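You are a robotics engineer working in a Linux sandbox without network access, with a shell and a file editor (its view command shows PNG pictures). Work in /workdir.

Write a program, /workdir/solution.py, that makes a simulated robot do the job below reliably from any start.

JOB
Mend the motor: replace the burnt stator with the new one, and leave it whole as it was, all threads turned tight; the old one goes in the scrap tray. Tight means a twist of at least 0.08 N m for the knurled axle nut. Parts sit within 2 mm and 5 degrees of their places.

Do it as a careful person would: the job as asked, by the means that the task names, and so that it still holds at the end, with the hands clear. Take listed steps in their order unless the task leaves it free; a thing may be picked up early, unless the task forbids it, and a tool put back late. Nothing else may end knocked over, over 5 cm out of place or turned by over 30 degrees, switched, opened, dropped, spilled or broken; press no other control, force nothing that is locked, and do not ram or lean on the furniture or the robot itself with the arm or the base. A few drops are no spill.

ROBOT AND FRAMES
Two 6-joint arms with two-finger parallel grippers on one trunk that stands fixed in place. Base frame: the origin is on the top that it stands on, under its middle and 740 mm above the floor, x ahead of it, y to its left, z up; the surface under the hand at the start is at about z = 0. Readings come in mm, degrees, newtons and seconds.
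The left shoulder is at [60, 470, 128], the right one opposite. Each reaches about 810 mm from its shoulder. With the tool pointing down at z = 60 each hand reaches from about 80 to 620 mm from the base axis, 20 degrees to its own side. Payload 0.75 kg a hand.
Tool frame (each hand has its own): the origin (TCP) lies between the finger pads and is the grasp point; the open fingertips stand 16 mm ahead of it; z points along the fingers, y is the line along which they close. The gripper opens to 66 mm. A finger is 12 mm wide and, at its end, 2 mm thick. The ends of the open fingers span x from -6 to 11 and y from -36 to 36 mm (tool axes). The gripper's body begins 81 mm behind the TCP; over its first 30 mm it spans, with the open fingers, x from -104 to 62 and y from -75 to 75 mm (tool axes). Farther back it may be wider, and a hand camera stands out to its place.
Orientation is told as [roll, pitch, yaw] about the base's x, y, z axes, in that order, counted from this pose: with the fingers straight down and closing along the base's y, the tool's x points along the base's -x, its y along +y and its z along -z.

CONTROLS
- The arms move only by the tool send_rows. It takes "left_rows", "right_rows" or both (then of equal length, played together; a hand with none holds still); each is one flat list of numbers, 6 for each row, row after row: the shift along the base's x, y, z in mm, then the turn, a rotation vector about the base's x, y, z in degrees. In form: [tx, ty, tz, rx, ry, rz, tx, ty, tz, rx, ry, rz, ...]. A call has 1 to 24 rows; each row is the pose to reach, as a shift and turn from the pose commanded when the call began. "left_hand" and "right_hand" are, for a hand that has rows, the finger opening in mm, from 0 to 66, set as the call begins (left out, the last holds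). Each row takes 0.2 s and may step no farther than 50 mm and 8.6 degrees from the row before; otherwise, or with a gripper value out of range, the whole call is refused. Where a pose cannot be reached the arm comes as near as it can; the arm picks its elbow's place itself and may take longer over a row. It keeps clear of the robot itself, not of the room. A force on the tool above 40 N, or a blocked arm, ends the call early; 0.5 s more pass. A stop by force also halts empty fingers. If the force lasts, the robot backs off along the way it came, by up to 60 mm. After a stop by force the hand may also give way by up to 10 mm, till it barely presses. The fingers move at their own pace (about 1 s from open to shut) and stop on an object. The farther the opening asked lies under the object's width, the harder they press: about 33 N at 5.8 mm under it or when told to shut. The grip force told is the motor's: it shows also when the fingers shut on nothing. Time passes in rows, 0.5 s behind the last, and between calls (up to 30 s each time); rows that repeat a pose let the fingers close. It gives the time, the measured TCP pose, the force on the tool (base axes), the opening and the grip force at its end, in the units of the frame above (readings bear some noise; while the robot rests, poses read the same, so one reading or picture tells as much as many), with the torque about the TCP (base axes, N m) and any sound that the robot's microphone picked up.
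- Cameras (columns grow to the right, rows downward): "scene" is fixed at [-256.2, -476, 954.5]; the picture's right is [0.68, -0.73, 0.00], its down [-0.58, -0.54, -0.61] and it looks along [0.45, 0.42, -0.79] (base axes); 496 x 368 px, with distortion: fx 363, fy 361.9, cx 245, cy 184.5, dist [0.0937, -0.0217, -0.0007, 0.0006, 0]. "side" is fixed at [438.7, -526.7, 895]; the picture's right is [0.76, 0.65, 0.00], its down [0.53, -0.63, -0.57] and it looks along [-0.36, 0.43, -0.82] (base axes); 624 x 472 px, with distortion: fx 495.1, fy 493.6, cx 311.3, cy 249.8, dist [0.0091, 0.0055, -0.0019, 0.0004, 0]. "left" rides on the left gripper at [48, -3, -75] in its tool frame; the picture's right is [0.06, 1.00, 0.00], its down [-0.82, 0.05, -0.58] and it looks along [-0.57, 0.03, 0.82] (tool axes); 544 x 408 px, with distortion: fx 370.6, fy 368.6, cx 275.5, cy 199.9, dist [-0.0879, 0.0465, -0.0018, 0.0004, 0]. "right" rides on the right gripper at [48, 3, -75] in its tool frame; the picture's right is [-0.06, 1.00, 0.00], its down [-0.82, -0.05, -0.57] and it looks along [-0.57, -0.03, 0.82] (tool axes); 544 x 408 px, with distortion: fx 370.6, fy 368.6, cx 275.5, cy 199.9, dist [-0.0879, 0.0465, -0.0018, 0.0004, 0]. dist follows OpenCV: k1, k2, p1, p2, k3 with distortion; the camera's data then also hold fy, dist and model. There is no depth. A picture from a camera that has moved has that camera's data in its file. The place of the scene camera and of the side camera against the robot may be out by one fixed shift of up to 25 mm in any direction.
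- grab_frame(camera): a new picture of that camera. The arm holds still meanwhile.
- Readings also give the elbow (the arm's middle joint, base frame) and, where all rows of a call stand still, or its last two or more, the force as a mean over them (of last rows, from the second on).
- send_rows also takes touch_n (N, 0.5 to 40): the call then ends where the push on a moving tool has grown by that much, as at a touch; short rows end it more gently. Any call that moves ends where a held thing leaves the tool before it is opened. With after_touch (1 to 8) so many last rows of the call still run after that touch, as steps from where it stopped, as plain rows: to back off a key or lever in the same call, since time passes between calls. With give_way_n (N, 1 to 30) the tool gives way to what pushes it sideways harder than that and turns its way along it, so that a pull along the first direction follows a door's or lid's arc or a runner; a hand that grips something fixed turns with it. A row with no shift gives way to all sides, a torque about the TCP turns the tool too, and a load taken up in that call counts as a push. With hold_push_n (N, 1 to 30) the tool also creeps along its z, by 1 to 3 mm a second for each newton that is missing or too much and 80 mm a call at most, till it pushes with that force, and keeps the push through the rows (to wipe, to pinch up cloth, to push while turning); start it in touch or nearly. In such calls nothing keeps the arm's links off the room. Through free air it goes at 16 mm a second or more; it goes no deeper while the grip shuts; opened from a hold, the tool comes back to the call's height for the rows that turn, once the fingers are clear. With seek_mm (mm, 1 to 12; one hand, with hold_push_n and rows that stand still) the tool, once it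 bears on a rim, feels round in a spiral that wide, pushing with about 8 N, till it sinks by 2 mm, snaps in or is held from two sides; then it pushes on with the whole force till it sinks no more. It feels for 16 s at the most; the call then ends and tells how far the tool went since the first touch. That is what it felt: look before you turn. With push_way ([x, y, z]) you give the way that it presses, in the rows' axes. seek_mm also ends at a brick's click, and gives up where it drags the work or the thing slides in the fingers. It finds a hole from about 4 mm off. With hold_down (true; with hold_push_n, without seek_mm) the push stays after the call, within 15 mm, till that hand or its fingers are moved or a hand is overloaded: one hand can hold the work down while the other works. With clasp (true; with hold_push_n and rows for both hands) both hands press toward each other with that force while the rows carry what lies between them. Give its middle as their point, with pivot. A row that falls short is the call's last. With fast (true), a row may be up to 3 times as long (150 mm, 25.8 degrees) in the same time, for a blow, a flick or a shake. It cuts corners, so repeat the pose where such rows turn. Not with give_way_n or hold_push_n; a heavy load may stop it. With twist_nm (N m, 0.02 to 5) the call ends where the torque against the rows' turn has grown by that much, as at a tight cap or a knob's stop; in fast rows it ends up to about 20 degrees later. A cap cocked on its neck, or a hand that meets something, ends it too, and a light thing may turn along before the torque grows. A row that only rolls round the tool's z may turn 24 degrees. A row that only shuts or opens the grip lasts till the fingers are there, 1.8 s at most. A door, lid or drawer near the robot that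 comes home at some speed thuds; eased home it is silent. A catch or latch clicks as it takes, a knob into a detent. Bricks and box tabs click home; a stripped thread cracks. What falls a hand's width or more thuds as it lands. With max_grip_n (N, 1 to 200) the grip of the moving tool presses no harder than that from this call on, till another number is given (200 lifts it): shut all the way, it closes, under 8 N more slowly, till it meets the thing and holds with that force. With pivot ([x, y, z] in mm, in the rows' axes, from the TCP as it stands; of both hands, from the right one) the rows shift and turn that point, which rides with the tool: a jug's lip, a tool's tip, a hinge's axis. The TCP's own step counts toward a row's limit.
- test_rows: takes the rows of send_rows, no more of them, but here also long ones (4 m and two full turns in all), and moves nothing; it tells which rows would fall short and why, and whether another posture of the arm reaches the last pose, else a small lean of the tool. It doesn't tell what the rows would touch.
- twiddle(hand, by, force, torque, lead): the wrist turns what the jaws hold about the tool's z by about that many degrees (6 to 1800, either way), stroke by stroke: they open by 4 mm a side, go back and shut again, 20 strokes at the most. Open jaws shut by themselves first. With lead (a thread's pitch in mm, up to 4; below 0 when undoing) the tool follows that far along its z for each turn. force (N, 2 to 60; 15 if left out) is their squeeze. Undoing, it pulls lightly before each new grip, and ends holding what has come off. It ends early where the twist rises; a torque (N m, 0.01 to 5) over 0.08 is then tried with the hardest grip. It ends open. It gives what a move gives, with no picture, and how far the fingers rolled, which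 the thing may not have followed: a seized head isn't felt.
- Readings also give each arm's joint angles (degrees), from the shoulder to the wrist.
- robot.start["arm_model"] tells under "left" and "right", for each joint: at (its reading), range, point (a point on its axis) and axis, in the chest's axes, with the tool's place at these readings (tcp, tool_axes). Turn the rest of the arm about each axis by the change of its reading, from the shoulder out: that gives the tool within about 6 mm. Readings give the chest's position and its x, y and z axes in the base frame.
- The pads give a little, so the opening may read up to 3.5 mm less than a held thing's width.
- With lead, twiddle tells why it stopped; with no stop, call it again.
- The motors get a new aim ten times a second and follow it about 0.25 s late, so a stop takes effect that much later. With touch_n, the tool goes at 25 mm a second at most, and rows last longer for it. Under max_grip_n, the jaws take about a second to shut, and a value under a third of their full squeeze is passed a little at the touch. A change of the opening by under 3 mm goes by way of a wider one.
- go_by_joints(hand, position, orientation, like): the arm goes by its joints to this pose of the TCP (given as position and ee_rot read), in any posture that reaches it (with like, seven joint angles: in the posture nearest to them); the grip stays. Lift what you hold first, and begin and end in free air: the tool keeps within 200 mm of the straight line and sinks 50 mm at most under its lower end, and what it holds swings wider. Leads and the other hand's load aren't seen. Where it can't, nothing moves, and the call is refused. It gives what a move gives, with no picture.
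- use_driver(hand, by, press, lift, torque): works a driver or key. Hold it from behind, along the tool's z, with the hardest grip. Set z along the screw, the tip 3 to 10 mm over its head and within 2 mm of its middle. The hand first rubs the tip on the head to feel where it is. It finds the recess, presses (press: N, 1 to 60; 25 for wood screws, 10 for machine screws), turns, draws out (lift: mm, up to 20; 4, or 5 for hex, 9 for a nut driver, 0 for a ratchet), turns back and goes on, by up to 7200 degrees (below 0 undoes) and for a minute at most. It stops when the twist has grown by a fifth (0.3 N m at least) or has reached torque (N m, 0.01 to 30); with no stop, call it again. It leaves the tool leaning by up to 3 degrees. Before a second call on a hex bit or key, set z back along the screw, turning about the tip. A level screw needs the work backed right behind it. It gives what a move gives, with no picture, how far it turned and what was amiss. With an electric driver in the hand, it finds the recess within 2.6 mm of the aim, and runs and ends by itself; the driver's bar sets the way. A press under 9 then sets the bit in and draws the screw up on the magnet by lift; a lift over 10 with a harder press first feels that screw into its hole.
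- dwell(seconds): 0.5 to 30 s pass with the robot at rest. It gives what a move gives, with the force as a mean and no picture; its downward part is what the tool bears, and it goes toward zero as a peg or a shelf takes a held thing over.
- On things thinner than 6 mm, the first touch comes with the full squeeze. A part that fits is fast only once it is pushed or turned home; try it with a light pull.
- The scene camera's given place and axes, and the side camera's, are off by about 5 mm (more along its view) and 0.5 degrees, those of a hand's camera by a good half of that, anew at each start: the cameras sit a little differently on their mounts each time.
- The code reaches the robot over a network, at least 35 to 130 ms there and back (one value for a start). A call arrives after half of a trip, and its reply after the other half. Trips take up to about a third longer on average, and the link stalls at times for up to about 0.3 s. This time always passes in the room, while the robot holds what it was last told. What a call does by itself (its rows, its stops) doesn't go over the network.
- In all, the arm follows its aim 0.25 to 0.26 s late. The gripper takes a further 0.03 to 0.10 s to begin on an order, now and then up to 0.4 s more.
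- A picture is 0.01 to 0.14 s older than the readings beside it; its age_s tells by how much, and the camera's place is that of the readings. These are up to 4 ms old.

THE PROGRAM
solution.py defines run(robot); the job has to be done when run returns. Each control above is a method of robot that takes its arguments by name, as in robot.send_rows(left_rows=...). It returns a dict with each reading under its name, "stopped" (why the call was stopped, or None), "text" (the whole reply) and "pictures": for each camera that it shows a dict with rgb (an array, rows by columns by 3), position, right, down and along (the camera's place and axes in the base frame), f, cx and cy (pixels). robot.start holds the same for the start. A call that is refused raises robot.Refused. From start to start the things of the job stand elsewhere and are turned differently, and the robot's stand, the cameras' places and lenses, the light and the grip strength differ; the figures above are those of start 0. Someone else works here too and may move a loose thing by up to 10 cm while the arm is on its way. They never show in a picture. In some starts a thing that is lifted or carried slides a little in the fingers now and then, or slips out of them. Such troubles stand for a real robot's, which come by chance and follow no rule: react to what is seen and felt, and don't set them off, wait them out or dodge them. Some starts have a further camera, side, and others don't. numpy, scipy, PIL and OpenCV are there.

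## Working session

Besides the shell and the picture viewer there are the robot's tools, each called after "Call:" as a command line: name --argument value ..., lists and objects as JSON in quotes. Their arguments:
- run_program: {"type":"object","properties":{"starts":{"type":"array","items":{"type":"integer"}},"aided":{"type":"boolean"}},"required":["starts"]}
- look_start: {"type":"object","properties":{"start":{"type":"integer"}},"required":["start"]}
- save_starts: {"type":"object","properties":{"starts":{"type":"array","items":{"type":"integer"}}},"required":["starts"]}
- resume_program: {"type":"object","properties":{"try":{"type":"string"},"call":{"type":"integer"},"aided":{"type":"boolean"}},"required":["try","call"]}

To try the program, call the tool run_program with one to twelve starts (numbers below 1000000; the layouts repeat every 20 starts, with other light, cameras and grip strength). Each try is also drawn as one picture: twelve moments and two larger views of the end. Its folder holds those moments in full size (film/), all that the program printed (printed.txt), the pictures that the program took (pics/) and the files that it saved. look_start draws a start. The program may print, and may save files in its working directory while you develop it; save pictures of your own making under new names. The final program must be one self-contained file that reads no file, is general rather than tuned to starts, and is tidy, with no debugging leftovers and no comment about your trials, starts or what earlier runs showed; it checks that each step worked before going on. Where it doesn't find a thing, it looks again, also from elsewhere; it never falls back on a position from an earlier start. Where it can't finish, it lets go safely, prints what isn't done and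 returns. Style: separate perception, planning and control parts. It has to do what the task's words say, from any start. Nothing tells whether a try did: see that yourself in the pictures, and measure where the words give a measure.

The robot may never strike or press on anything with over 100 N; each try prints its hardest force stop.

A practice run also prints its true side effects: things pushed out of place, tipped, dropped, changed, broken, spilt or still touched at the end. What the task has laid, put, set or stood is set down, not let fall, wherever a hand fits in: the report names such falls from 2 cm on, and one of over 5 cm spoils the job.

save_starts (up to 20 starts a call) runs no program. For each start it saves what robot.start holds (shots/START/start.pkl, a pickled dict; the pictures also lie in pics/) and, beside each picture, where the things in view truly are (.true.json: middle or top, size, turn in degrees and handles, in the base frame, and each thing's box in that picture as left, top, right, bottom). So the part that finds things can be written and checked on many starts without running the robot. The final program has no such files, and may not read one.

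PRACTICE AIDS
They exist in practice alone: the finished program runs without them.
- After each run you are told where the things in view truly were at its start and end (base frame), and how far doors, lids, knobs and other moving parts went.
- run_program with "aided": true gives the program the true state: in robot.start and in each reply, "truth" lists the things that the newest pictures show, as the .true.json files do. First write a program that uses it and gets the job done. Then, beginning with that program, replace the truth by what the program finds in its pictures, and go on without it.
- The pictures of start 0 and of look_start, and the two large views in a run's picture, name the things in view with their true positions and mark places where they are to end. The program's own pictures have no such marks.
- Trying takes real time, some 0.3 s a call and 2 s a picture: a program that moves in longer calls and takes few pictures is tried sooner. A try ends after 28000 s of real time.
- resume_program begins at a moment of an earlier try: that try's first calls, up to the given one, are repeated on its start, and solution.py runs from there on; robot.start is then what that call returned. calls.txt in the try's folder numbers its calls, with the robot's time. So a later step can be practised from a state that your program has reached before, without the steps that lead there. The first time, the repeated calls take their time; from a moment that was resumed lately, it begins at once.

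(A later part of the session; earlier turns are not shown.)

```bash
cd /workdir && ls && cmp lib.py bak/lib_10.py && wc -l lib.py && ls runs | tail -20
```

```text
__pycache__
all11.pkl
ana.py
bak
build.sh
bund.py
bund2.py
calls.py
dbg.py
dev.py
dev_solution.py
drop_exp.py
e.py
e1.py
e2.py
e3.py
ed.py
exp.py
fs.py
inj_exp.py
jl.py
jm.pkl
jm.py
kin.py
lay.py
lib.py
mkset.py
mont.py
mount.pkl
neg.pkl
nut_exp.json
nut_exp.py
nutset.py
ov.py
peek.py
pics
plot.py
pr.py
pv.py
recal.py
runs
sc.py
shots
solution.py
src
standset.pkl
start0
sur.pkl
sur.py
sv.py
t1.py
t10.py
t11.py
t12.py
t13.py
t14.py
t15.py
t16.py
t17.py
t18.py
t19.py
t2.py
t20.py
t21.py
t22.py
t23.py
t24.py
t25.py
t26.py
t27.py
t28.py
t29.py
t3.py
t30.py
t31.py
t32.py
t33.py
t34.py
t35.py
t36.py
t37.py
t38.py
t39.py
t4.py
t40.py
t41.py
t42.py
t43.py
t44.py
t45.py
t46.py
t47.py
t48.py
t49.py
t5.py
t50.py
t51.py
t52.py
t53.py
t6.py
t7.py
t8.py
t9.py
tip_exp.py
trb.py
trk.py
v
wrap.py
1969 lib.py
038_start114
039_start114
040_start88
041_start114
042_start114
043_start114
044_start114
045_start124
045_start125
045_start126
045_start127
045_start128
045_start129
045_start130
045_start131
045_start132
045_start133
045_start134
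045_start135
046_start129
```

```bash
cd /workdir && cat src/g_job.py
```

```text
# =============================================================================
# Control: the job
# =============================================================================

class Slipped(Trouble):
    """A part is not in the fingers when it should be."""


class Hemmed(Slipped):
    """A part cannot be taken from straight above where it is."""


class Cell:
    """The working arm, and what it has seen of the things around it."""

    def __init__(self, robot):
        self.arm = Arm(robot, "right")
        self.calibration = self.arm.calibration
        self.ground = Ground()
        self.tray = None
        self.motor = [BURNT, BELL, PROPELLER, BEARING, NUT]    # the parts on the axle, from below
        self.loose = {}                                        # the parts on the table, with their poses
        self.held, self.hold, self.width = None, None, 0.0     # the part in the hand, its pose there, its width
        self.blade_yaw = None                                  # the propeller's yaw on the axle

    @property
    def stand(self):
        return self.calibration.stand()

    def space(self, without=None):
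        others = {part: pose for part, pose in self.loose.items() if part is not without}
        cleared = [(without, self.loose[without])] if without in self.loose else []
        return Space(self.ground.bare, self.arm.shoulder, self.stand, self.motor, self.tray, others, cleared)

    def fixtures(self, without):
        """The space as it would be without a part, wherever that has got to."""
        others = {part: pose for part, pose in self.loose.items() if part is not without}
        return Space(self.ground.once_bare, self.arm.shoulder, self.stand, self.motor, self.tray, others)

    def seated(self, view, part, z=None):
        """The part's pose, if the view shows it on the axle."""
        return fit_seated(view, part, self.stand, part.seat if z is None else z, self.blade_yaw)

    def look(self, landmark=None):
        """Take a picture and learn from it; landmark is a part that sits on the axle."""
        view = self.arm.look()
        if self.held:
            self.hold = fit_held(view, self.held, self.arm.tool, self.hold) or self.hold
        self.calibration.use_plate(view)
        pose = landmark and self.seated(view, landmark)
        if pose:
            self.calibration.use_axle(view, pose.apply(UP * landmark.height * 0.7))
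        if self.held:
            view.blocked |= part_shadow(view, self.held, self.arm.tool @ self.hold)
        self.ground.note(view)
        return view

    def check_hold(self):
        if self.held and abs(self.arm.opening - self.width) > 2.5:
            part, self.held = self.held, None
            raise Slipped(f"the {part.name} is not in the fingers")

    def move(self, goal, **options):
        """A move through free air."""
        for _ in range(3):
            arrived = self.arm.move(goal, **options)
            self.check_hold()
            if arrived:
                return
        raise Trouble(f"the arm is held up ({self.arm.stopped})")

    def travel(self, goal):
        """Go up, across and down to a pose, or as near to it as the arm reaches."""
        arm = self.arm
        if np.abs(arm.tool.step_to(goal)[[0, 1, 5]]).max() > 30:
            space = self.tray and self.space()
            outline = moving_outline(arm.opening, self.held, self.hold)
            if self.held is PROPELLER and arm.tip[2] < 60:
                self.move(space.sidestep(arm.tool, outline, 30))
            if arm.tip[2] < CARRY - 15:
                self.move(arm.within_reach(arm.tool.at_height(CARRY + TIP_Z)))
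            over = arm.within_reach(goal.at_height(max(CARRY + TIP_Z, goal.p[2])))
            for pose in (space.detour(arm.tool, over, outline) if space else []) + [over]:
                self.move(arm.within_reach(pose), stride=25)
        self.move(arm.within_reach(goal))

    def sweep(self, near=None):
        """Look over the table from above with the fingers wide open, first over a given place."""
        self.arm.grip(66)
        first = [] if near is None else [(*(near * [1, 1, 0] + [0, -30, 270]), WORK_YAW)]
        for *place, yaw in first + SURVEY:
            self.travel(pointing_down(place, yaw))
            yield self.arm.look()

    def survey(self):
        """Find the stand, the tray and the new stator, and learn where the hand truly is."""
        calibration = self.calibration
        views = []
        for _ in range(2):
            views += self.sweep()
            mount = fit_mount(views, calibration.mount)
            if mount:
                calibration.mount = mount
            for view in views:
                calibration.place(view)
            matches = sorted(((*find_stand(view), view) for view in views), key=lambda match: -match[1])
            if mount and matches[0][1] > 0.6:
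                break
        else:
            raise Trouble("the motor's stand was not found" if mount else "the fingers were not seen")
        calibration.state[calibration.STAND] = *matches[0][0].p[:2], 90 + wrap(matches[0][0].yaw - 90, 180)
        for *_, view in matches:
            calibration.use_plate(view)
        self.arm.gain = np.median([self.arm.gain * gain_of({"rgb": view.rgb}) for view in views], 0)
        self.study_motor()
        for view in views:
            calibration.place(view)
            self.ground.note(view)
        self.tray, score = find_tray(views, self.stand.p / 2 + self.arm.shoulder / 2, 400)
        if score < 0.5:
            raise Trouble("the scrap tray was not found")
        if not (any(self.spot(view, STATOR) for view in views[::-1]) or self.search(STATOR)):
            raise Trouble("the new stator was not found")

    def study_motor(self):
        """Look at the motor from several sides, which sorts out the errors of the wrist."""
        self.blade_yaw = self.stand.yaw
        yaws = []
        for back, height, yaw in STUDY:
            self.travel(hand_at(self.stand.p + UP * height - heading(yaw) * back, yaw))
            view = self.look(BELL if height < CARRY else None)
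            pose = self.seated(view, PROPELLER)
            if pose:
                yaws.append(self.blade_yaw + wrap(pose.yaw - self.blade_yaw, 180))
                self.blade_yaw = np.median(yaws)
        if not yaws:
            raise Trouble("the propeller was not found on the motor")

    def level_at(self, place):
        """The height of what a part would rest on at a place: the stand's plate, the tray's floor or the mat."""
        return (PLATE[2] * in_box(place, self.stand, 2 * PLATE[0], 2 * PLATE[1])
                + TRAY_FLOOR * in_box(place, self.tray, TRAY[0] - 10, TRAY[1] - 10))

    def may_be(self, view, part, pose):
        """Whether a part that a view seems to show is in a place where it can be."""
        place = pose.apply(UP * part.middle) * [1, 1, 0]
        sight = place + (view.pose.p - place) * np.linspace(0, 135, 10)[:, None] / view.pose.p[2]
        return (np.linalg.norm(place - self.arm.shoulder) < 620
                and np.linalg.norm((sight - self.stand.p)[:, :2], axis=1).min() > 30    # not the motor itself
                and all(np.linalg.norm((place - there.p)[:2]) > other.radius + 6
                        for other, there in self.loose.items() if other is not part))

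    def spot(self, view, part):
        """Note where a part stands, if this view shows it."""
        for pose in find_standing(view, part, view.pose.p * [1, 1, 0]):
            if self.may_be(view, part, pose):
                self.loose[part] = pose
                return True
        return False

    def spot_fallen(self, views, part):
        """Note where a part is, if the views show it lying, or standing close to something else."""
        for other in self.loose.keys() - {BURNT}:    # they may have been moved since they were put down
            any(self.spot(view, other) for view in views)
        fixtures = self.fixtures(part)
        found = [(score, pose) for view in views
                 for score, pose, _ in find_fallen(view, fixtures.mask(view), part, self.level_at)
                 if self.may_be(view, part, pose)]
        support = [own + sum(score for score, other in found if np.linalg.norm(other.p - pose.p) < 30)
                   for own, pose in found]
        if max(support, default=0) < 0.6:
            return False
        self.loose[part] = found[np.argmax(support)][1]
        return True

    def search(self, part, near=None, fallen=False):
        """Look for a part around a place, and then all over the table."""
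        self.loose.pop(part, None)
        views = []
        for view in self.sweep(near):
            self.ground.note(view)
            views.append(view)
            if self.spot(view, part):
                return True
        return fallen and self.spot_fallen(views, part)

    def look_around(self, place, height):
        """Views of a place from a height, with the hand turned three ways."""
        views, outline = [], moving_outline(self.arm.opening, self.held, self.hold)
        for yaw in (40, 90, 140):
            goal = hand_at(place * [1, 1, 0] + UP * height - heading(yaw) * height / 7, yaw)
            self.travel(self.space().sidestep(goal, outline, 70))
            views.append(self.look())
        return views

    def examine(self, part):
        """Look at a fallen part from several sides, and note how it rests; True if it is upright."""
        self.arm.grip(66)
        place, fixtures = self.loose[part].apply(UP * part.middle), self.fixtures(part)
        sights = []
        for view in self.look_around(place, CARRY + 10):
            sights += [(view, pixels) for _, pose, pixels in find_fallen(view, fixtures.mask(view), part, self.level_at)
                       if np.linalg.norm(pose.apply(UP * part.middle) - place) < 40][:1]
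        if len(sights) > 1:
            self.loose[part] = fit_resting(sights, part, self.level_at(place))[1]
        elif self.loose[part].R[2, 2] < 0.5:
            self.ground.once_bare &= np.linalg.norm(self.ground.points - place, axis=-1) > 30
            raise Slipped(f"the {part.name} is not where it seemed to lie")
        return self.loose[part].R[2, 2] > 0.5


class Handler(Cell):
    """Picks parts up and puts them down."""

    def close_on(self, part, pose, any_width=False):
        """Grip a part that stands at this pose between the fingers."""
        arm = self.arm
        arm.grip(0)
        self.held, self.width = part, max(arm.opening, 7) if any_width else part.width
        self.hold = arm.tool.inverse() @ pose
        self.hold.p[1] = 0
        self.check_hold()

    def release(self, height):
        """Open the fingers, and go up till their tips are at this height."""
        part, self.held = self.held, None
        self.arm.grip(self.width + part.opening - part.width)
        self.arm.rise(height)

    def recover(self, part, hemmed, again):
        """Find a part that has got away. Unless it is seen on the table, it is felt for on the axle."""
        arm = self.arm
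        lost_at = arm.tip
        over_axle = np.linalg.norm((lost_at - self.stand.p)[:2]) < 25
        back = over_axle and part not in self.motor
        self.motor = [other for other in self.motor if other is not part]
        arm.grip(part.opening)
        if back:
            self.travel(hand_at(self.stand.p + UP * CARRY, WORK_YAW))
            back = self.seated(self.look(), part, AXLE_TIP - 2.5 if part is NUT else None)
        if back or not self.search(part, lost_at, fallen=part is not PROPELLER and (again or not over_axle)):
            self.motor.append(part)
        elif part is not PROPELLER and (not self.examine(part) or hemmed):
            self.stand_up(part)

    def stand_up(self, part):
        """Take a fallen part to an open place, and tip it over there until it is upright."""
        pose, fixtures = self.loose[part], self.fixtures(part)
        middle = pose.apply(UP * part.middle)
        yaw, lean, opening = fixtures.rescue_grip(part, pose)
        place = self.space(part).tipping_place(middle)
        there = place.p + UP * (middle[2] - self.level_at(middle))
        new_yaw = place.yaw
        if opening != part.opening:    # gripped by its ends, it lies across the hand
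            new_yaw -= 90 * np.sign(wrap(place.yaw - bearing_of(place.p - self.arm.shoulder)))
        self.shift(part, opening, leaning(middle, yaw, lean), leaning(there, new_yaw, lean))
        for _ in range(4):
            if self.examine(part):
                return
            self.tip_over(part, place.yaw)
        raise Slipped(f"the {part.name} does not stand")

    def tip_over(self, part, yaw):
        """Give a fallen part a quarter turn toward upright, with the hand at about this yaw."""
        pose = self.loose[part]
        middle, top = pose.apply(UP * part.middle), pose.R[:, 2]
        if pose.lean > 45:
            yaw += wrap(bearing_of(top) - yaw, 180)
        first, second = LEANS if top @ heading(yaw) > -0.5 else LEANS[::-1]
        there = [*middle[:2], part.radius]
        self.shift(part, part.opening + 12, leaning(middle, yaw, first), leaning(there, yaw, second))

    def shift(self, part, opening, start, goal):
        """Grip a fallen part with the hand at one pose, and let it go on the mat with the hand at another."""
        arm = self.arm
        arm.grip(opening)
        self.travel(start.moved(UP * 35))
        arm.glide(start)
        if arm.lower(start) > 5:
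            raise Slipped(f"the fingers did not get down around the {part.name}")
        self.close_on(part, upright(arm.tip * [1, 1, 0]), any_width=True)
        arm.rise(arm.tip[2] + 35)
        self.travel(goal.moved(UP * 35))
        arm.glide(goal.moved(UP * 3))
        arm.lower(goal, beyond=14)
        self.check_hold()
        self.loose[part] = upright(arm.tip * [1, 1, 0])
        self.release(arm.tip[2] + 40)
        self.move(hand_at(arm.tip + UP * 20, hand_yaw(arm.tool)))

    def take_off(self, part):
        """Draw the topmost part off the axle."""
        arm = self.arm
        yaw = self.blade_yaw if part is PROPELLER else WORK_YAW
        arm.grip(part.opening)
        self.travel(hand_at(self.stand.p + UP * (AXLE_TIP + 14), yaw))
        view = self.look(part)
        if part is PROPELLER:
            yaw = (self.seated(view, part) or upright(view.pose.p, yaw)).yaw
        self.move(hand_at(self.stand.p + UP * (part.seat + part.height + 6), yaw), stride=10)
        self.look(part)
        goal = hand_at(self.stand.p + UP * (part.seat + part.hold), yaw)
        arm.glide(goal)
        arm.lower(goal)
        if part is PROPELLER:    # lower down, the fingers would take the bell's hub as well
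            arm.settle(goal, across=1.5, along=1.8, lean=1.5)
        self.close_on(part, upright(self.stand.p + UP * part.seat, yaw))
        self.motor.remove(part)
        self.draw_up(AXLE_TIP + part.hold + 15)

    def draw_up(self, height):
        """Lift what has been gripped, and see that it came along."""
        for _ in range(3):
            self.arm.rise(height, stride=4)
            self.check_hold()
            if self.arm.tip[2] > height - 9:
                self.look()
                return
        raise Trouble(f"the {self.held.name} does not come free")

    def approach(self, part):
        """Bring the open hand over a part on the table; returns the hand's yaw."""
        arm = self.arm
        for attempt, aside in enumerate((0, 0, 45, -45, 0, 90)):
            pose = self.loose[part]
            yaws = [pose.yaw + k * 180 for k in (-1, 0, 1)] if part is PROPELLER else ANY_YAW
            yaw = self.space(part).best_yaw(part, pose.p, yaws, WORK_YAW + aside)
            self.travel(hand_at(pose.p + UP * CARRY - heading(yaw) * 25, yaw))
            arm.grip(part.opening)
            for height, back, search in ((CARRY, 25, 12), (part.height + 45, 8, 8), (part.height + 8, 0, 5)):
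                if height < CARRY:
                    self.move(hand_at(pose.p + UP * height - heading(yaw) * back, yaw))
                view = self.look()
                pose = fit_standing(view, part, pose, search)
                if pose is None and attempt > 2 and not back:    # the hand's shadow spoils the closest view
                    return yaw
                if pose is None:
                    break
                self.loose[part] = pose
                yaw += wrap(pose.yaw - yaw, 180) * (part is PROPELLER)
            else:
                return yaw
            if not (self.spot(view, part) or self.search(part, self.loose[part].p)):
                break
        raise Hemmed(f"the {part.name} was not made out")

    def pick_up(self, part):
        """Take a part from the table."""
        yaw = self.approach(part)
        pose = self.loose[part]
        goal = hand_at(pose.p + UP * part.hold, yaw, NUT_OFFSET if part is NUT else TIP[0])
        self.arm.glide(goal)
        if self.arm.lower(goal) > 4:
            raise Hemmed(f"the fingers did not get down around the {part.name}")
        self.close_on(part, upright(pose.p, yaw))
        self.ground.bare |= self.space().footprint(part, self.loose.pop(part), 7)
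        self.draw_up(part.hold + 30)
        if self.hold.inverse().apply(TIP)[2] > part.waist - 2.5 or self.hold.lean > 12:
            if not self.set_down(pose.p, yaw):
                self.park()
            raise Slipped(f"the {part.name} has slid in the fingers")

    def set_down(self, place, yaw):
        """Stand the held part on a level surface; None if something is in the way, else its pose."""
        arm, part = self.arm, self.held
        self.travel(carrying(self.hold, place + UP * 32, yaw))
        self.look()
        goal = carrying(self.hold, place, yaw)
        arm.glide(goal.moved(UP * 2))
        self.check_hold()
        height = arm.lower(goal, beyond=14)
        self.check_hold()
        if not -12 < height < 4.5:
            arm.rise(arm.tip[2] + 40)
            return None
        pose = arm.tool @ self.hold
        self.release(place[2] + part.height + 14)
        return upright([*pose.p[:2], place[2]], pose.yaw)

    def park(self):
        """Stand the held part on a free place of the table."""
        part = self.held
        for _ in range(5):
            place = self.plan_parking(part)
            self.travel(carrying(self.hold, place.p + UP * (CARRY - part.hold) - heading(place.yaw) * 30, place.yaw))
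            self.look()
            if self.space().room(place.p[None]) < part.radius + 12:
                continue
            pose = self.set_down(place.p, place.yaw)
            if pose:
                self.loose[part] = fit_standing(self.look(), part, pose, 5) or pose
                return
            self.ground.bare &= np.linalg.norm(self.ground.points - place.p, axis=-1) > 25
        raise Trouble(f"the {part.name} could not be set down")

    def plan_parking(self, part):
        """A place for a part that leaves room for the long propeller."""
        kept = dict(self.loose)
        if PROPELLER in self.motor:
            self.loose[PROPELLER] = self.space().parking(PROPELLER)
        place = self.space().parking(part)
        self.loose = kept
        return place

    def scrap(self):
        """Stand the held part in the tray."""
        part = self.held
        for _ in range(4):
            yaw = self.space().best_yaw(part, self.tray.p + UP * TRAY_FLOOR)
            self.travel(carrying(self.hold, self.tray.p + UP * 215 - heading(yaw) * 45, yaw))
            tray, score = find_tray([self.look()], self.tray.p, 130)
            if score < 0.3:
                tray, score = find_tray(self.look_around(self.tray.p, 285), self.tray.p, 160)
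            moved, self.tray = np.linalg.norm(tray.p - self.tray.p), tray
            pose = score >= 0.3 and moved < 15 and self.set_down(tray.p + UP * TRAY_FLOOR, yaw)
            if pose:
                self.loose[part] = pose
                return
        raise Trouble(f"the {part.name} could not be put in the tray")

    def put_on(self):
        """Slide the held part down the axle to its seat; the fingers stay shut."""
        arm, part = self.arm, self.held
        seat = AXLE_TIP - 2.5 if part is NUT else part.seat
        for miss in [(0, 0), (0, 0), (1.8, 0), (-1.8, 0), (0, 1.8), (0, -1.8)]:
            def goal(z):
                yaw = WORK_YAW
                if part is PROPELLER:
                    yaw = self.blade_yaw - wrap((arm.tool @ self.hold).yaw - hand_yaw(arm.tool), 180)
                return carrying(self.hold, self.stand.p + [*miss, z], yaw)
            if np.linalg.norm(arm.tool.step_to(goal(0))[:2]) > 30:
                self.travel(goal(CARRY - part.hold))
                self.look()
            self.move(goal(AXLE_TIP + 14), stride=10)
            self.look()
            arm.glide(goal(part.entry))
            arm.settle(goal(part.entry + 4), along=2.5)
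            self.check_hold()
            height = arm.lower(goal(seat), beyond=14)
            self.check_hold()
            if -12 < height < (2.5 if part is NUT else 3.5):
                self.motor.append(part)
                return
            arm.rise(arm.tip[2] + 12, stride=4)
            self.check_hold()
        self.park()
        raise Slipped(f"the {part.name} does not go on the axle as it is held")


class Job(Handler):
    """The steps of the repair."""

    def __init__(self, robot):
        super().__init__(robot)
        self.robot = robot
        self.strokes = 0    # half turns by which the nut has been undone
        self.undone = ["take the motor apart", "scrap the burnt stator", "fit the new stator",
                       "put the motor together", "tighten the axle nut"]

    def clear_other_arm(self):
        other = Arm(self.robot, "left")
        if abs(other.tool.p[1]) < 350:
            other.move(pointing_down(other.shoulder + [220, 0, 330], 0))

    def grip_nut(self, yaw, height):
        """Grip the nut on the axle, with the hand's axis near the axle and the fingertips at this height."""
        arm = self.arm
        for _ in range(4):
            arm.grip(NUT.opening - 3)
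            if np.linalg.norm((arm.tool.p - self.stand.p)[:2]) > 6 or arm.tip[2] > height + 10:
                arm.rise(142)
                self.travel(hand_at(self.stand.p + UP * 142, WORK_YAW, NUT_OFFSET))
                self.look(NUT)
                arm.glide(hand_at(self.stand.p + UP * (height - 3), WORK_YAW, NUT_OFFSET))
            goal = hand_at(self.stand.p + UP * height, yaw, NUT_OFFSET)
            arm.roll(wrap(hand_yaw(arm.tool) - 90) + 90 - yaw)
            arm.settle(goal, across=0.9, along=2.0, lean=1.0)
            arm.grip(0)
            if arm.opening < 8:
                raise Slipped("the axle nut is not on the axle")
            if self.holds_nut() and np.all(np.abs((goal.inverse() @ arm.tool).p) < [2.0, 3.0, 3.5]):
                return
        raise Trouble("the fingers get no good hold of the axle nut")

    def holds_nut(self):
        """Whether the fingers are on the nut's knurl."""
        return abs(self.arm.opening - NUT.width) < 1.2

    def press_nut(self):
        """Bear down lightly on the gripped nut, which could ride off the axle until its thread has caught."""
        self.arm.lower(self.arm.tool, beyond=6, ease=0)

    def unscrew(self):
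        """Turn the nut, half a turn at a time, until a light pull lifts it off."""
        arm = self.arm
        for _ in range(30):
            self.grip_nut(0, min(114.5 + 0.4 * self.strokes, 119.5))
            start = arm.tool
            arm.roll(-180)
            self.strokes += 1
            if self.strokes < THREAD_STROKES - 3 or not self.holds_nut():
                continue
            height = arm.tip[2]
            arm.rise(height + 6)
            if arm.tip[2] > height + 2.5 and arm.force[2] > -12 and self.holds_nut():
                arm.rise(arm.tip[2] + 8, stride=4)
            if arm.tip[2] > height + 8 and self.holds_nut():
                self.held, self.width = NUT, NUT.width
                self.hold = start.inverse() @ upright(self.stand.p + UP * (AXLE_TIP - 2.7))
                self.motor.remove(NUT)
                self.draw_up(145)
                return
            arm.ease(1.0)
        raise Trouble("the axle nut does not come off")

    def screw_on(self):
        """Turn the nut down, at the end in short steps, until the twist shows that it is tight."""
        arm = self.arm
        idle, firm = [], 0
        for stroke in range(2 * THREAD_STROKES):
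            self.grip_nut(180, 115.0 + max(3 - stroke, 0))
            if stroke < 2:
                self.press_nut()
            start = arm.tool.p
            for step in [180] if stroke < THREAD_STROKES - 5 else [45] * 4:
                arm.roll(step)
                if stroke < THREAD_STROKES - 5:
                    idle.append(arm.twist)
                elif arm.twist > np.median(idle) + 0.07 or np.linalg.norm((arm.tool.p - start)[:2]) > 4:
                    twist = self.tighten() - np.mean(idle)
                    print(f"twist on the axle nut: {twist:.2f} N m")
                    firm += twist > TIGHT / 2
                    if twist > 1.25 * TIGHT or (twist > TIGHT and firm > 1):
                        return
                    break
            if firm > 3:
                break
        raise Trouble("the axle nut does not get tight")

    def tighten(self):
        """Turn the nut in small steps, which ends with the pads slipping on it; returns the twist read then."""
        self.grip_nut(135, 114.5)
        twists = []
        for _ in range(12):
            self.arm.roll(5)
            twists.append(self.arm.twist)
        return np.mean(twists[4:])

    def align_propeller(self):
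        """Turn the loose propeller back by a blade, if it no longer lies as it did."""
        arm = self.arm

        def astride(yaw, height=PROPELLER.seat):
            return hand_at(self.stand.p + UP * height - heading(yaw) * 50, yaw)
        for _ in range(3):
            arm.grip(46)
            arm.rise(150)
            self.move(astride(WORK_YAW, 155))
            yaw = fit_blades(self.look(BELL), self.stand, self.blade_yaw)
            if yaw is None or abs(yaw - self.blade_yaw) < 2.5:
                return
            self.move(astride(yaw, 155))
            arm.glide(astride(yaw))
            if arm.lower(astride(yaw)) < 3:
                arm.grip(25)
                for between in np.linspace(yaw, self.blade_yaw, int(abs(yaw - self.blade_yaw) / 12) + 2)[1:]:
                    self.move(astride(between), stride=6)
                arm.settle(astride(self.blade_yaw), across=1.0, along=3.0, lean=2.0)

    def persist(self, step, part):
        """Carry out a step with a part, and begin it again if the part gets away."""
        hemmed = False
        for attempt in range(6):
            try:
                if attempt:
                    self.recover(part, hemmed, again=attempt > 1)
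                return step(part)
            except Slipped as slip:
                hemmed = isinstance(slip, Hemmed)
                print(slip)
        raise Trouble(f"the {part.name} keeps getting away")

    def remove(self, part):
        if part not in self.motor:
            self.pick_up(part)
        elif part is NUT:
            self.unscrew()
        else:
            self.take_off(part)
        if part is BURNT:
            self.scrap()
        else:
            self.park()

    def install(self, part):
        if part in self.motor:
            self.take_off(part)
        else:
            self.pick_up(part)
        self.put_on()
        self.release(AXLE_TIP + 14)
        for yaw in (135, 45, WORK_YAW):
            if self.seated(self.look(part), part):
                return
            self.move(hand_at(self.stand.p + UP * 145 - heading(yaw) * 15, yaw))
        raise Slipped(f"the {part.name} is not on its seat")

    def fasten(self, part):
        if part not in self.motor:
            self.pick_up(part)
            self.put_on()
            self.held = None
            self.press_nut()
            self.arm.roll(90)
        self.align_propeller()
        self.screw_on()

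    def done(self):
        self.undone.pop(0)

    def carry_out(self):
        self.clear_other_arm()
        self.survey()
        for part in (NUT, BEARING, PROPELLER, BELL):
            self.persist(self.remove, part)
        self.done()
        self.persist(self.remove, BURNT)
        self.done()
        self.persist(self.install, STATOR)
        self.done()
        for part in (BELL, PROPELLER, BEARING):
            self.persist(self.install, part)
        self.done()
        self.persist(self.fasten, NUT)
        self.done()

    def put_aside(self):
        """Set down what is still held."""
        self.check_hold()
        if self.held:
            self.park()

    def withdraw(self):
        """Let go, and take the hand clear. A part that found no place is lowered till it rests."""
        if self.held:
            self.arm.lower(self.arm.tool.at_height(TIP_Z))
        self.held = None
        self.arm.grip(np.clip(self.arm.opening, 32, 66))
        self.arm.rise(CARRY)
        self.move(hand_at(self.arm.tip * [1, 1, 0] + [0, -80, 230], WORK_YAW))


def run(robot):
    job = Job(robot)
    for step in (job.carry_out, job.put_aside, job.withdraw):
        try:
            step()
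        except (Trouble, robot.Refused) as trouble:
            print("stopped:", trouble)
    if job.undone:
        print("not done:", "; ".join(job.undone))
```

```bash
cd /workdir && cat src/f_arm.py && cat nut_exp.py && cat peek.py && cat wrap.py
```

```text
# =============================================================================
# Control: one arm
# =============================================================================

class Arm:
    """Moves the tool to true poses, making up for the joints' friction and sag.

    A joint follows its command only once that lies at the edge of a dead band.
    aim is the command as joint angles, and slack is where in the band each one lies.
    drags holds the upward forces that the friction alone has shown on the way down.
    """

    BAND = np.array([0.3, 2.05, 1.0, 0.15, 0.45, 0.25])
    BIAS = np.array([-0.2, 0.7, -0.45, 0.1, -0.6, 0.0])
    WEIGHT = np.array([0.0, -1.1, 0.5, 0.0, 0.0, 0.0]) / 300

    def __init__(self, robot, side):
        self.robot, self.side = robot, side
        start = robot.start
        chest = Pose(start["chest position"], np.array(start["chest axes"], float).T)
        self.chain = Chain(start["arm_model"][side], chest)
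        self.shoulder = self.chain.points[0] * [1, 1, 0]
        self.calibration = Calibration(self.chain)
        self.gain = gain_of(start["pictures"][side])
        self.take(start)
        self.calibration.mount = self.reading.inverse() @ View(start["pictures"][side]).pose
        # The hand starts pointing down, with a command that leans against its sag.
        command = Pose(self.reading.p, tool_axes(*-np.array(start[side + "_ee_rot"])))
        self.aim = self.chain.inverse(command, self.q)
        self.slack, self.moves_since_stop = np.zeros(6), 0
        self.drags = [5.0]

    def take(self, reply):
        """Take in the readings of a reply."""
        side = self.side
        self.reading = Pose(reply[side + "_position"], tool_axes(*reply[side + "_ee_rot"]))
        coarse = np.array(reply[side + "_joint angles"], float)[Chain.JOINTS]
        fine = self.chain.inverse(self.reading, coarse)
        self.q = coarse if fine is None or np.abs(fine - coarse).max() > 2 else fine
        self.opening = reply[side + "_grip_width"]
        self.force = np.array(reply[side + "_force"], float)
        self.twist = reply[side + "_torque"][2]
        self.stopped = reply.get("stopped")
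        self.fell_short = "out of reach" in reply.get("text", "")

    @property
    def tool(self):
        return self.calibration.tool(self.q)

    @property
    def tip(self):
        return self.tool.apply(TIP)

    def joints_for(self, goal, near):
        q = self.chain.inverse(goal, near, self.calibration.tool)
        if q is None or np.any(q < self.chain.range[:, 0] + 1) or np.any(q > self.chain.range[:, 1] - 1):
            raise Trouble("a pose is out of reach")
        return q

    def within_reach(self, goal):
        """The pose, drawn in toward the shoulder if the arm does not reach that far at its height."""
        away = (goal.p - self.shoulder) * [1, 1, 0]
        limit = 590 - 0.26 * goal.p[2] - 0.0006 * goal.p[2] ** 2
        return goal.moved(-unit(away) * max(np.linalg.norm(away) - limit, 0))

    def sag(self, q):
        """How far the middle of each dead band lies from the joint's angle."""
        return self.BIAS - self.WEIGHT * np.degrees(self.chain.solve(q)[1][2])

    def aims_for(self, path, relax):
        """The commands that take the joints along a path, in steps that the robot allows."""
        slack, last, aims = self.slack, self.q, [self.aim]
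        for q in path:
            moving = np.abs(q - last) > 0.02
            slack = np.where(moving, np.sign(q - last) * self.BAND / 2, slack * (1 - relax))
            last = np.where(moving, q, last)
            before, aim = aims[-1], q + slack + self.sag(q)
            step = self.chain.forward(before).step_to(self.chain.forward(aim))
            only_rolls = np.abs(aim - before)[:5].max() < 0.01
            count = int(max(np.linalg.norm(step[:3]) / 46, np.linalg.norm(step[3:]) / (23 if only_rolls else 8))) + 1
            aims += [before + (aim - before) * (k + 1) / count for k in range(count)]
        return aims[1:]

    def play(self, path, opening=None, relax=0.0, touching=False, **options):
        """Take the joints through the angles in path. False if the move was stopped.

        A stop, or a pose too near the robot's body, leaves the command in doubt.
        What the next moves in free air miss by tells where it truly is.
        """
        aims = self.aims_for(path, relax)
        if opening is not None:
            options[self.side + "_hand"] = float(opening)
        for k in range(0, len(aims), 24):
            command = self.chain.forward(self.aim)
            rows = [command.step_to(self.chain.forward(aim)) for aim in aims[k:k + 24]]
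            options[self.side + "_rows"] = [float(x) for x in np.ravel(rows)]
            self.take(self.robot.send_rows(**options))
            self.aim = aims[k:k + 24][-1]
            if self.stopped or self.fell_short:
                self.aim, self.moves_since_stop = self.q + 0.8 * self.sag(self.q), 0
                break
        if not (touching or self.stopped or self.fell_short):
            self.moves_since_stop += 1
            self.aim = self.aim - np.clip(path[-1] - self.q, -1, 1) * max(0.12, 1 / (self.moves_since_stop + 1.5))
        self.slack = np.clip(self.aim - self.q - self.sag(self.q), -self.BAND / 2, self.BAND / 2)
        return not self.stopped

    def move(self, goal, stride=20.0, **options):
        """Go straight toward a pose, stride mm a row. False if the move was stopped."""
        start = self.tool
        swing = wrap(bearing_of(goal.p - self.shoulder) - bearing_of(start.p - self.shoulder))
        spin = self.q[5] + swing - wrap(self.q[5] + swing - (goal.yaw - start.yaw))
        rest = start.moved(spin=UP * spin).step_to(goal)
        count = int(max(np.linalg.norm(rest[:3]) / stride, (abs(spin) + np.linalg.norm(rest[3:])) / 6.5)) + 1
        path = [self.q]
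        for share in np.arange(1, count + 1) / count:
            path.append(self.joints_for(start.moved(spin=UP * spin * share).nudged(rest * share), path[-1]))
        return self.play(path[1:], **options)

    def creep(self, goal, tolerance, **options):
        """One short move toward a pose, by the fewest joints that will do, sparing the heavy ones."""
        error = self.tool.step_to(goal) / tolerance
        J = self.chain.solve(self.q)[1] / tolerance[:, None]
        best = np.inf, None
        for choice in range(1, 64):
            free = np.array([choice >> i & 1 for i in range(6)], bool)
            step = np.zeros(6)
            step[free] = np.linalg.lstsq(J[:, free], error, rcond=None)[0]
            reversal = free & (step * self.slack < 0)
            cost = (np.sum((error - J @ step) ** 2) + free @ [0.05, 0.4, 0.3, 0.05, 0.05, 0.02]
                    + reversal @ [0.02, 1.0, 0.2, 0.02, 0.02, 0.0])
            if cost < best[0]:
                best = cost, step
        return self.play([self.q + best[1]], **options)

    def settle(self, goal, across=0.7, along=2.0, lean=1.0, tries=6):
        """Creep up to a pose in free air until it is within the tolerances."""
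        tolerance = np.array([across, across, along, lean, lean, 2 * lean])
        if np.abs(self.tool.step_to(goal)).max() > 8:
            self.move(goal, stride=8)
        for _ in range(tries):
            error = self.tool.step_to(goal)
            if np.all(np.abs(error) <= tolerance) or (self.bears and error[2] < 0):
                break
            self.creep(goal, tolerance, relax=0.6)

    @property
    def bears(self):
        """Whether something pushes the tool up harder than the joints' friction does."""
        return self.force[2] > np.median(self.drags) + 6.5

    def glide(self, goal):
        """Come down through free air to just over a pose, in ever shorter moves."""
        for height in (14, 6):
            if self.tool.p[2] - goal.p[2] > height + 2.5:
                self.move(goal.moved(UP * height), stride=4 + height)
                self.drags.append(np.clip(self.force[2], 4, 15))

    def lower(self, goal, beyond=0.0, ease=0.5):
        """Lower the tool in small steps to beyond mm under the goal, or until it bears on something.

        Returns how far above the goal it came to rest.
        """
        tolerance = np.array([0.7, 0.7, 0.8, 1.2, 1.2, 2.0])
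        rest, owed = self.tool.p[2] - goal.p[2], 0.0
        for _ in range(int(rest + beyond) + 6):
            if rest < 1 - beyond:
                break
            going = self.creep(goal.moved(UP * (max(rest - 3, -beyond) - owed)), tolerance, touching=True)
            before, rest = rest, self.tool.p[2] - goal.p[2]
            owed = owed + 2.5 if before - rest < 1 else 0.0
            if not going or self.bears or owed > 8:
                self.ease(ease)
                break
        return rest

    def ease(self, share):
        """Stop pushing or pulling, and give up a share of the joints' slack in that direction."""
        self.play([self.q], relax=share, touching=True)

    def rise(self, height, stride=6.0):
        """Go straight up till the fingertips are at this height."""
        climb = height - self.tip[2]
        return climb < 1 or self.move(self.tool.moved(UP * climb), stride, touching=True)

    def grip(self, opening):
        """Set the fingers, and wait until they are there."""
        rows = 4 + int(abs(opening - self.opening) / 14)
        self.play([self.q] * rows, opening, relax=0.3, touching=True)

    def roll(self, angle):
        """Turn the hand about its own axis; a positive angle is clockwise from above."""
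        count = int(abs(angle) / 21) + 1
        return self.play([self.q + np.eye(6)[5] * angle * (k + 1) / count for k in range(count)], touching=True)

    def look(self):
        """A picture of the hand's camera."""
        picture = self.robot.grab_frame(camera=self.side)["pictures"][self.side]
        view = View(picture, self.gain, self.q, self.opening)
        self.calibration.place(view)
        return view
import sys; sys.path.insert(0,'/workdir')
import wrap as W,numpy as np,json
from lib import *
def body(rec):
    run,n=json.load(open('/workdir/nut_exp.json'))
    j=W.resume(rec,run,n);arm=j.arm;arm.fell_short=False;j.width=NUT.width;j.ground.once_bare=j.ground.bare.copy()
    def say(tag):
        arm.look();t=W.tp(rec,NUT);print(tag,'n',rec.n,'tip',(arm.tip-j.stand.p).round(1),'F',arm.force,'T',arm.twist,t['centre'],t['yaw'],t['tilt'])
    j.held=None;j.press_nut();say('press');arm.roll(90);say('roll');j.align_propeller()
    for stroke in range(2):
        j.grip_nut(180,118-stroke);say('grip');j.press_nut();say('press');arm.roll(180);say('roll')
    j.screw_on();j.withdraw()
def run(robot): W.main(robot,body)
def run(robot):
    s=robot.start
    print({k:v for k,v in s.items() if k.startswith('right_') and 'elbow' not in k}, s.get('stopped'), s.get('text','').split('1.0]]')[-1][:150])
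    for cam in ('right','scene'):
        r=robot.grab_frame(camera=cam)
        print([{k:v for k,v in t.items() if k in('centre','yaw','tilt')} for t in r.get('truth') or [] if 'nut' in t['name']])
"""dev wrapper: logs calls, pictures and truth"""
import sys; sys.path.insert(0,'/workdir')
import re,pickle,numpy as np,lib,traceback,time,copy
from lib import *
np.set_printoptions(linewidth=200,suppress=True,precision=1)
KEY={'new':STATOR,'purple':BELL,'long':PROPELLER,'red':BEARING,'knurl':NUT,'burnt':BURNT}
class Rec:
    def __init__(s,robot):
        s.robot=robot;s.start=robot.start;s.Refused=robot.Refused;s.log=[];s.job=None;s.n=0;s.t=robot.start['time_s'];s.truth=None;s.views=[];s.axle=None;s.out=open('steps.txt','w',buffering=1)
    def stack(s):
        return '/'.join(f.name for f in traceback.extract_stack() if f.filename.endswith('lib.py') and f.name not in('run','carry_out','play','remove','install','__init__','persist','fasten'))
    def __getattr__(s,name):
        def f(**k):
            r=getattr(s.robot,name)(**k);s.n+=1;s.t=r.get('time_s',s.t)
            if r.get('truth') is not None and name=='grab_frame': s.truth=r['truth']
            extra=r['text'].split('1.0]]')[-1].strip().replace('\n',' | ') if name!='grab_frame' else ''
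            j=s.job;held=j.held.name[:6] if j and j.held else ''
            extra=re.sub(r'stops so far: \d+, the hardest at \d+ N','',extra).strip(' |')
            if r.get('stopped') or (extra and name!='grab_frame' and 'truth' not in extra[:12]):
                m='  ! %d %.0f %s %s %s'%(s.n,s.t,s.stack(),held,extra[:110]);print(m);s.out.write(m+'\n')
            s.log.append(dict(n=s.n,name=name,where=s.stack(),held=held,reply={a:b for a,b in r.items() if a not in('pictures','truth')},args=k,
               tip=(j.calibration.tool(j.arm.chain.inverse(Pose(r['right_position'],tool_axes(*r['right_ee_rot'])),np.array(r['right_joint angles'])[Chain.JOINTS])).apply(TIP) if j and name=='send_rows' else None),stand=j.stand.p if j else None))
            return r
        return f
def tp(rec,part):
    for t in rec.truth or []:
        if 'centre' in t and KEY.get(t['name'].split()[0].replace('knurled','knurl')) is part: return t
def hook(rec):
    oi=Job.__init__
    def init(s,r): oi(s,r);rec.job=s
    Job.__init__=init
    ol=Arm.look
    def look(s):
        v=ol(s);j=rec.job
        rec.views.append(dict(n=rec.n,tag='%d %s'%(rec.n,rec.stack()),view=v,truth=rec.truth,held=j.held and j.held.name,hold0=j.hold,job=j))
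        return v
    Arm.look=look
    oc=Cell.look
    def clook(s,landmark=None):
        v=oc(s,landmark);L=rec.views[-1];L.update(hold=s.hold if s.held else None,tool=s.arm.tool,stand=s.stand,state=s.calibration.state.copy(),eye=s.calibration.eye(),loose={k.name:p for k,p in s.loose.items()})
        for t in rec.truth or []:
            if t['name'][:5] in('purpl','knurl','burnt') and 'centre' in t and t['centre'][2]>60 and rec.axle is None: rec.axle=np.array(t['centre'])*[1,1,0]
        if s.held and tp(rec,s.held) and rec.axle is not None:
            t=tp(rec,s.held);P=s.arm.tool@s.hold;L['err']=P.apply(UP*s.held.height/2)-(s.stand.p-rec.axle)-t['centre'];L['tilt']=(P.lean,t['tilt'])
        return v
    Cell.look=clook
    for cls,name in((Cell,'survey'),(Cell,'search'),(Handler,'recover'),(Handler,'take_off'),(Handler,'pick_up'),(Handler,'park'),(Handler,'scrap'),(Handler,'put_on'),(Job,'unscrew'),(Job,'screw_on'),(Arm,'lower')):
        def mk(f,name):
            def g(s,*a,**k):
                r=f(s,*a,**k);j=rec.job
                msg='%s %s n%d t%.0f'%(name,a[0].name if a and isinstance(a[0],Part) else '',rec.n,rec.t)
                if name=='lower': msg='   lower rest %.1f off %s F %s'%(r,s.tool.step_to(a[0])[:2],s.force)
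                elif j.held: L=rec.views[-1];msg+=' hold %s lean %.1f err %s tilt %s w %.1f'%(j.hold.p,j.hold.lean,L.get('err'),np.array(L.get('tilt',0)),j.arm.opening)
                rec.out.write(msg+'\n')
                if name!='lower': rec.states[rec.n]=snapshot(j)
                return r
            return g
        setattr(cls,name,mk(getattr(cls,name),name))
    rec.states={}
def snapshot(j):
    a=j.arm;keep=a.robot,j.robot;a.robot=j.robot=None
    class P(pickle.Pickler):
        def persistent_id(s,o): return o.name if isinstance(o,Part) else None
    import io;b=io.BytesIO();P(b).dump(j);a.robot,j.robot=keep;return b.getvalue()
def restore(b):
    import io
    class U(pickle.Unpickler):
        def persistent_load(s,n): return {p.name:p for p in KEY.values()}[n]
    return U(io.BytesIO(b)).load()
def main(robot,body=None):
    rec=Rec(robot);hook(rec);t0=time.process_time()
    try:
        (body or lib.run)(rec)
        rec.job.arm.look()
        for t in rec.truth or []:
            if t['name'].startswith('knurl'): print('nut',[x for x in rec.views[0]['truth'] if x['name'].startswith('knurl')][:1] and {k:v for k,v in t.items() if k in('centre','yaw','turn','tilt')})
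    finally:
        for L in rec.views:
            L.pop('job',None);L['view'].rgb=np.clip(L['view'].rgb,0,255).astype(np.uint8)
        pickle.dump(rec.views,open('log.pkl','wb'));pickle.dump(rec.log,open('calls.pkl','wb'));pickle.dump(rec.states,open('states.pkl','wb'))
        print('END n%d t%.0f pics %d cpu %.0f'%(rec.n,rec.t,len(rec.views),time.process_time()-t0))
def resume(rec,run,n):
    j=restore(pickle.load(open('/workdir/runs/%s/states.pkl'%run,'rb'))[n]);j.robot=j.arm.robot=rec;rec.job=j;rec.n=n;return j
```

```bash
cd /workdir && cat calls.py; wc -l runs/046_start129/calls.txt; tail -5 runs/046_start129/calls.txt; cat runs/046_start129/printed.txt | tail -20; ls runs/046_start129
```

```text
import sys,pickle,numpy as np,glob
from lib import *
np.set_printoptions(linewidth=200,suppress=True,precision=1,floatmode='fixed')
run=glob.glob('runs/'+sys.argv[1]+'*')[0];a,b=int(sys.argv[2]),int(sys.argv[3]);pat=sys.argv[4] if len(sys.argv)>4 else ''
import re
for c in pickle.load(open(run+'/calls.pkl','rb')):
    if a<=c['n']<=b and re.search(pat,c['where']):
        r=c['reply']
        if c['tip'] is None: print(c['n'],c['where'],c['name']);continue
        print(c['n'],'%.0f'%r['time_s'],'/'.join(c['where'].split('/')[-2:]),c['held'],c['tip']-c['stand'],'y%.0f'%r['right_ee_rot'][2],'w',r['right_grip_width'],'g',r['right_grip_force'],'F',np.array(r['right_force']).round().astype(int),'T',r['right_torque'][2],r.get('stopped') or '')
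654 runs/046_start129/calls.txt
650 795.4 s send_rows
651 796.9 s send_rows
652 799.1 s send_rows
653 800.9 s send_rows
654 801.0 s grab_frame
twist on the axle nut: 0.08 N m
twist on the axle nut: 0.08 N m
twist on the axle nut: 0.08 N m
nut {'centre': [158.0, 30.0, 124.0], 'yaw': 146.0, 'tilt': 0}
END n654 t801 pics 77 cpu 27
calls.pkl
calls.txt
film
film.png
log.pkl
pics
printed.txt
solution.py
states.pkl
steps.txt
```

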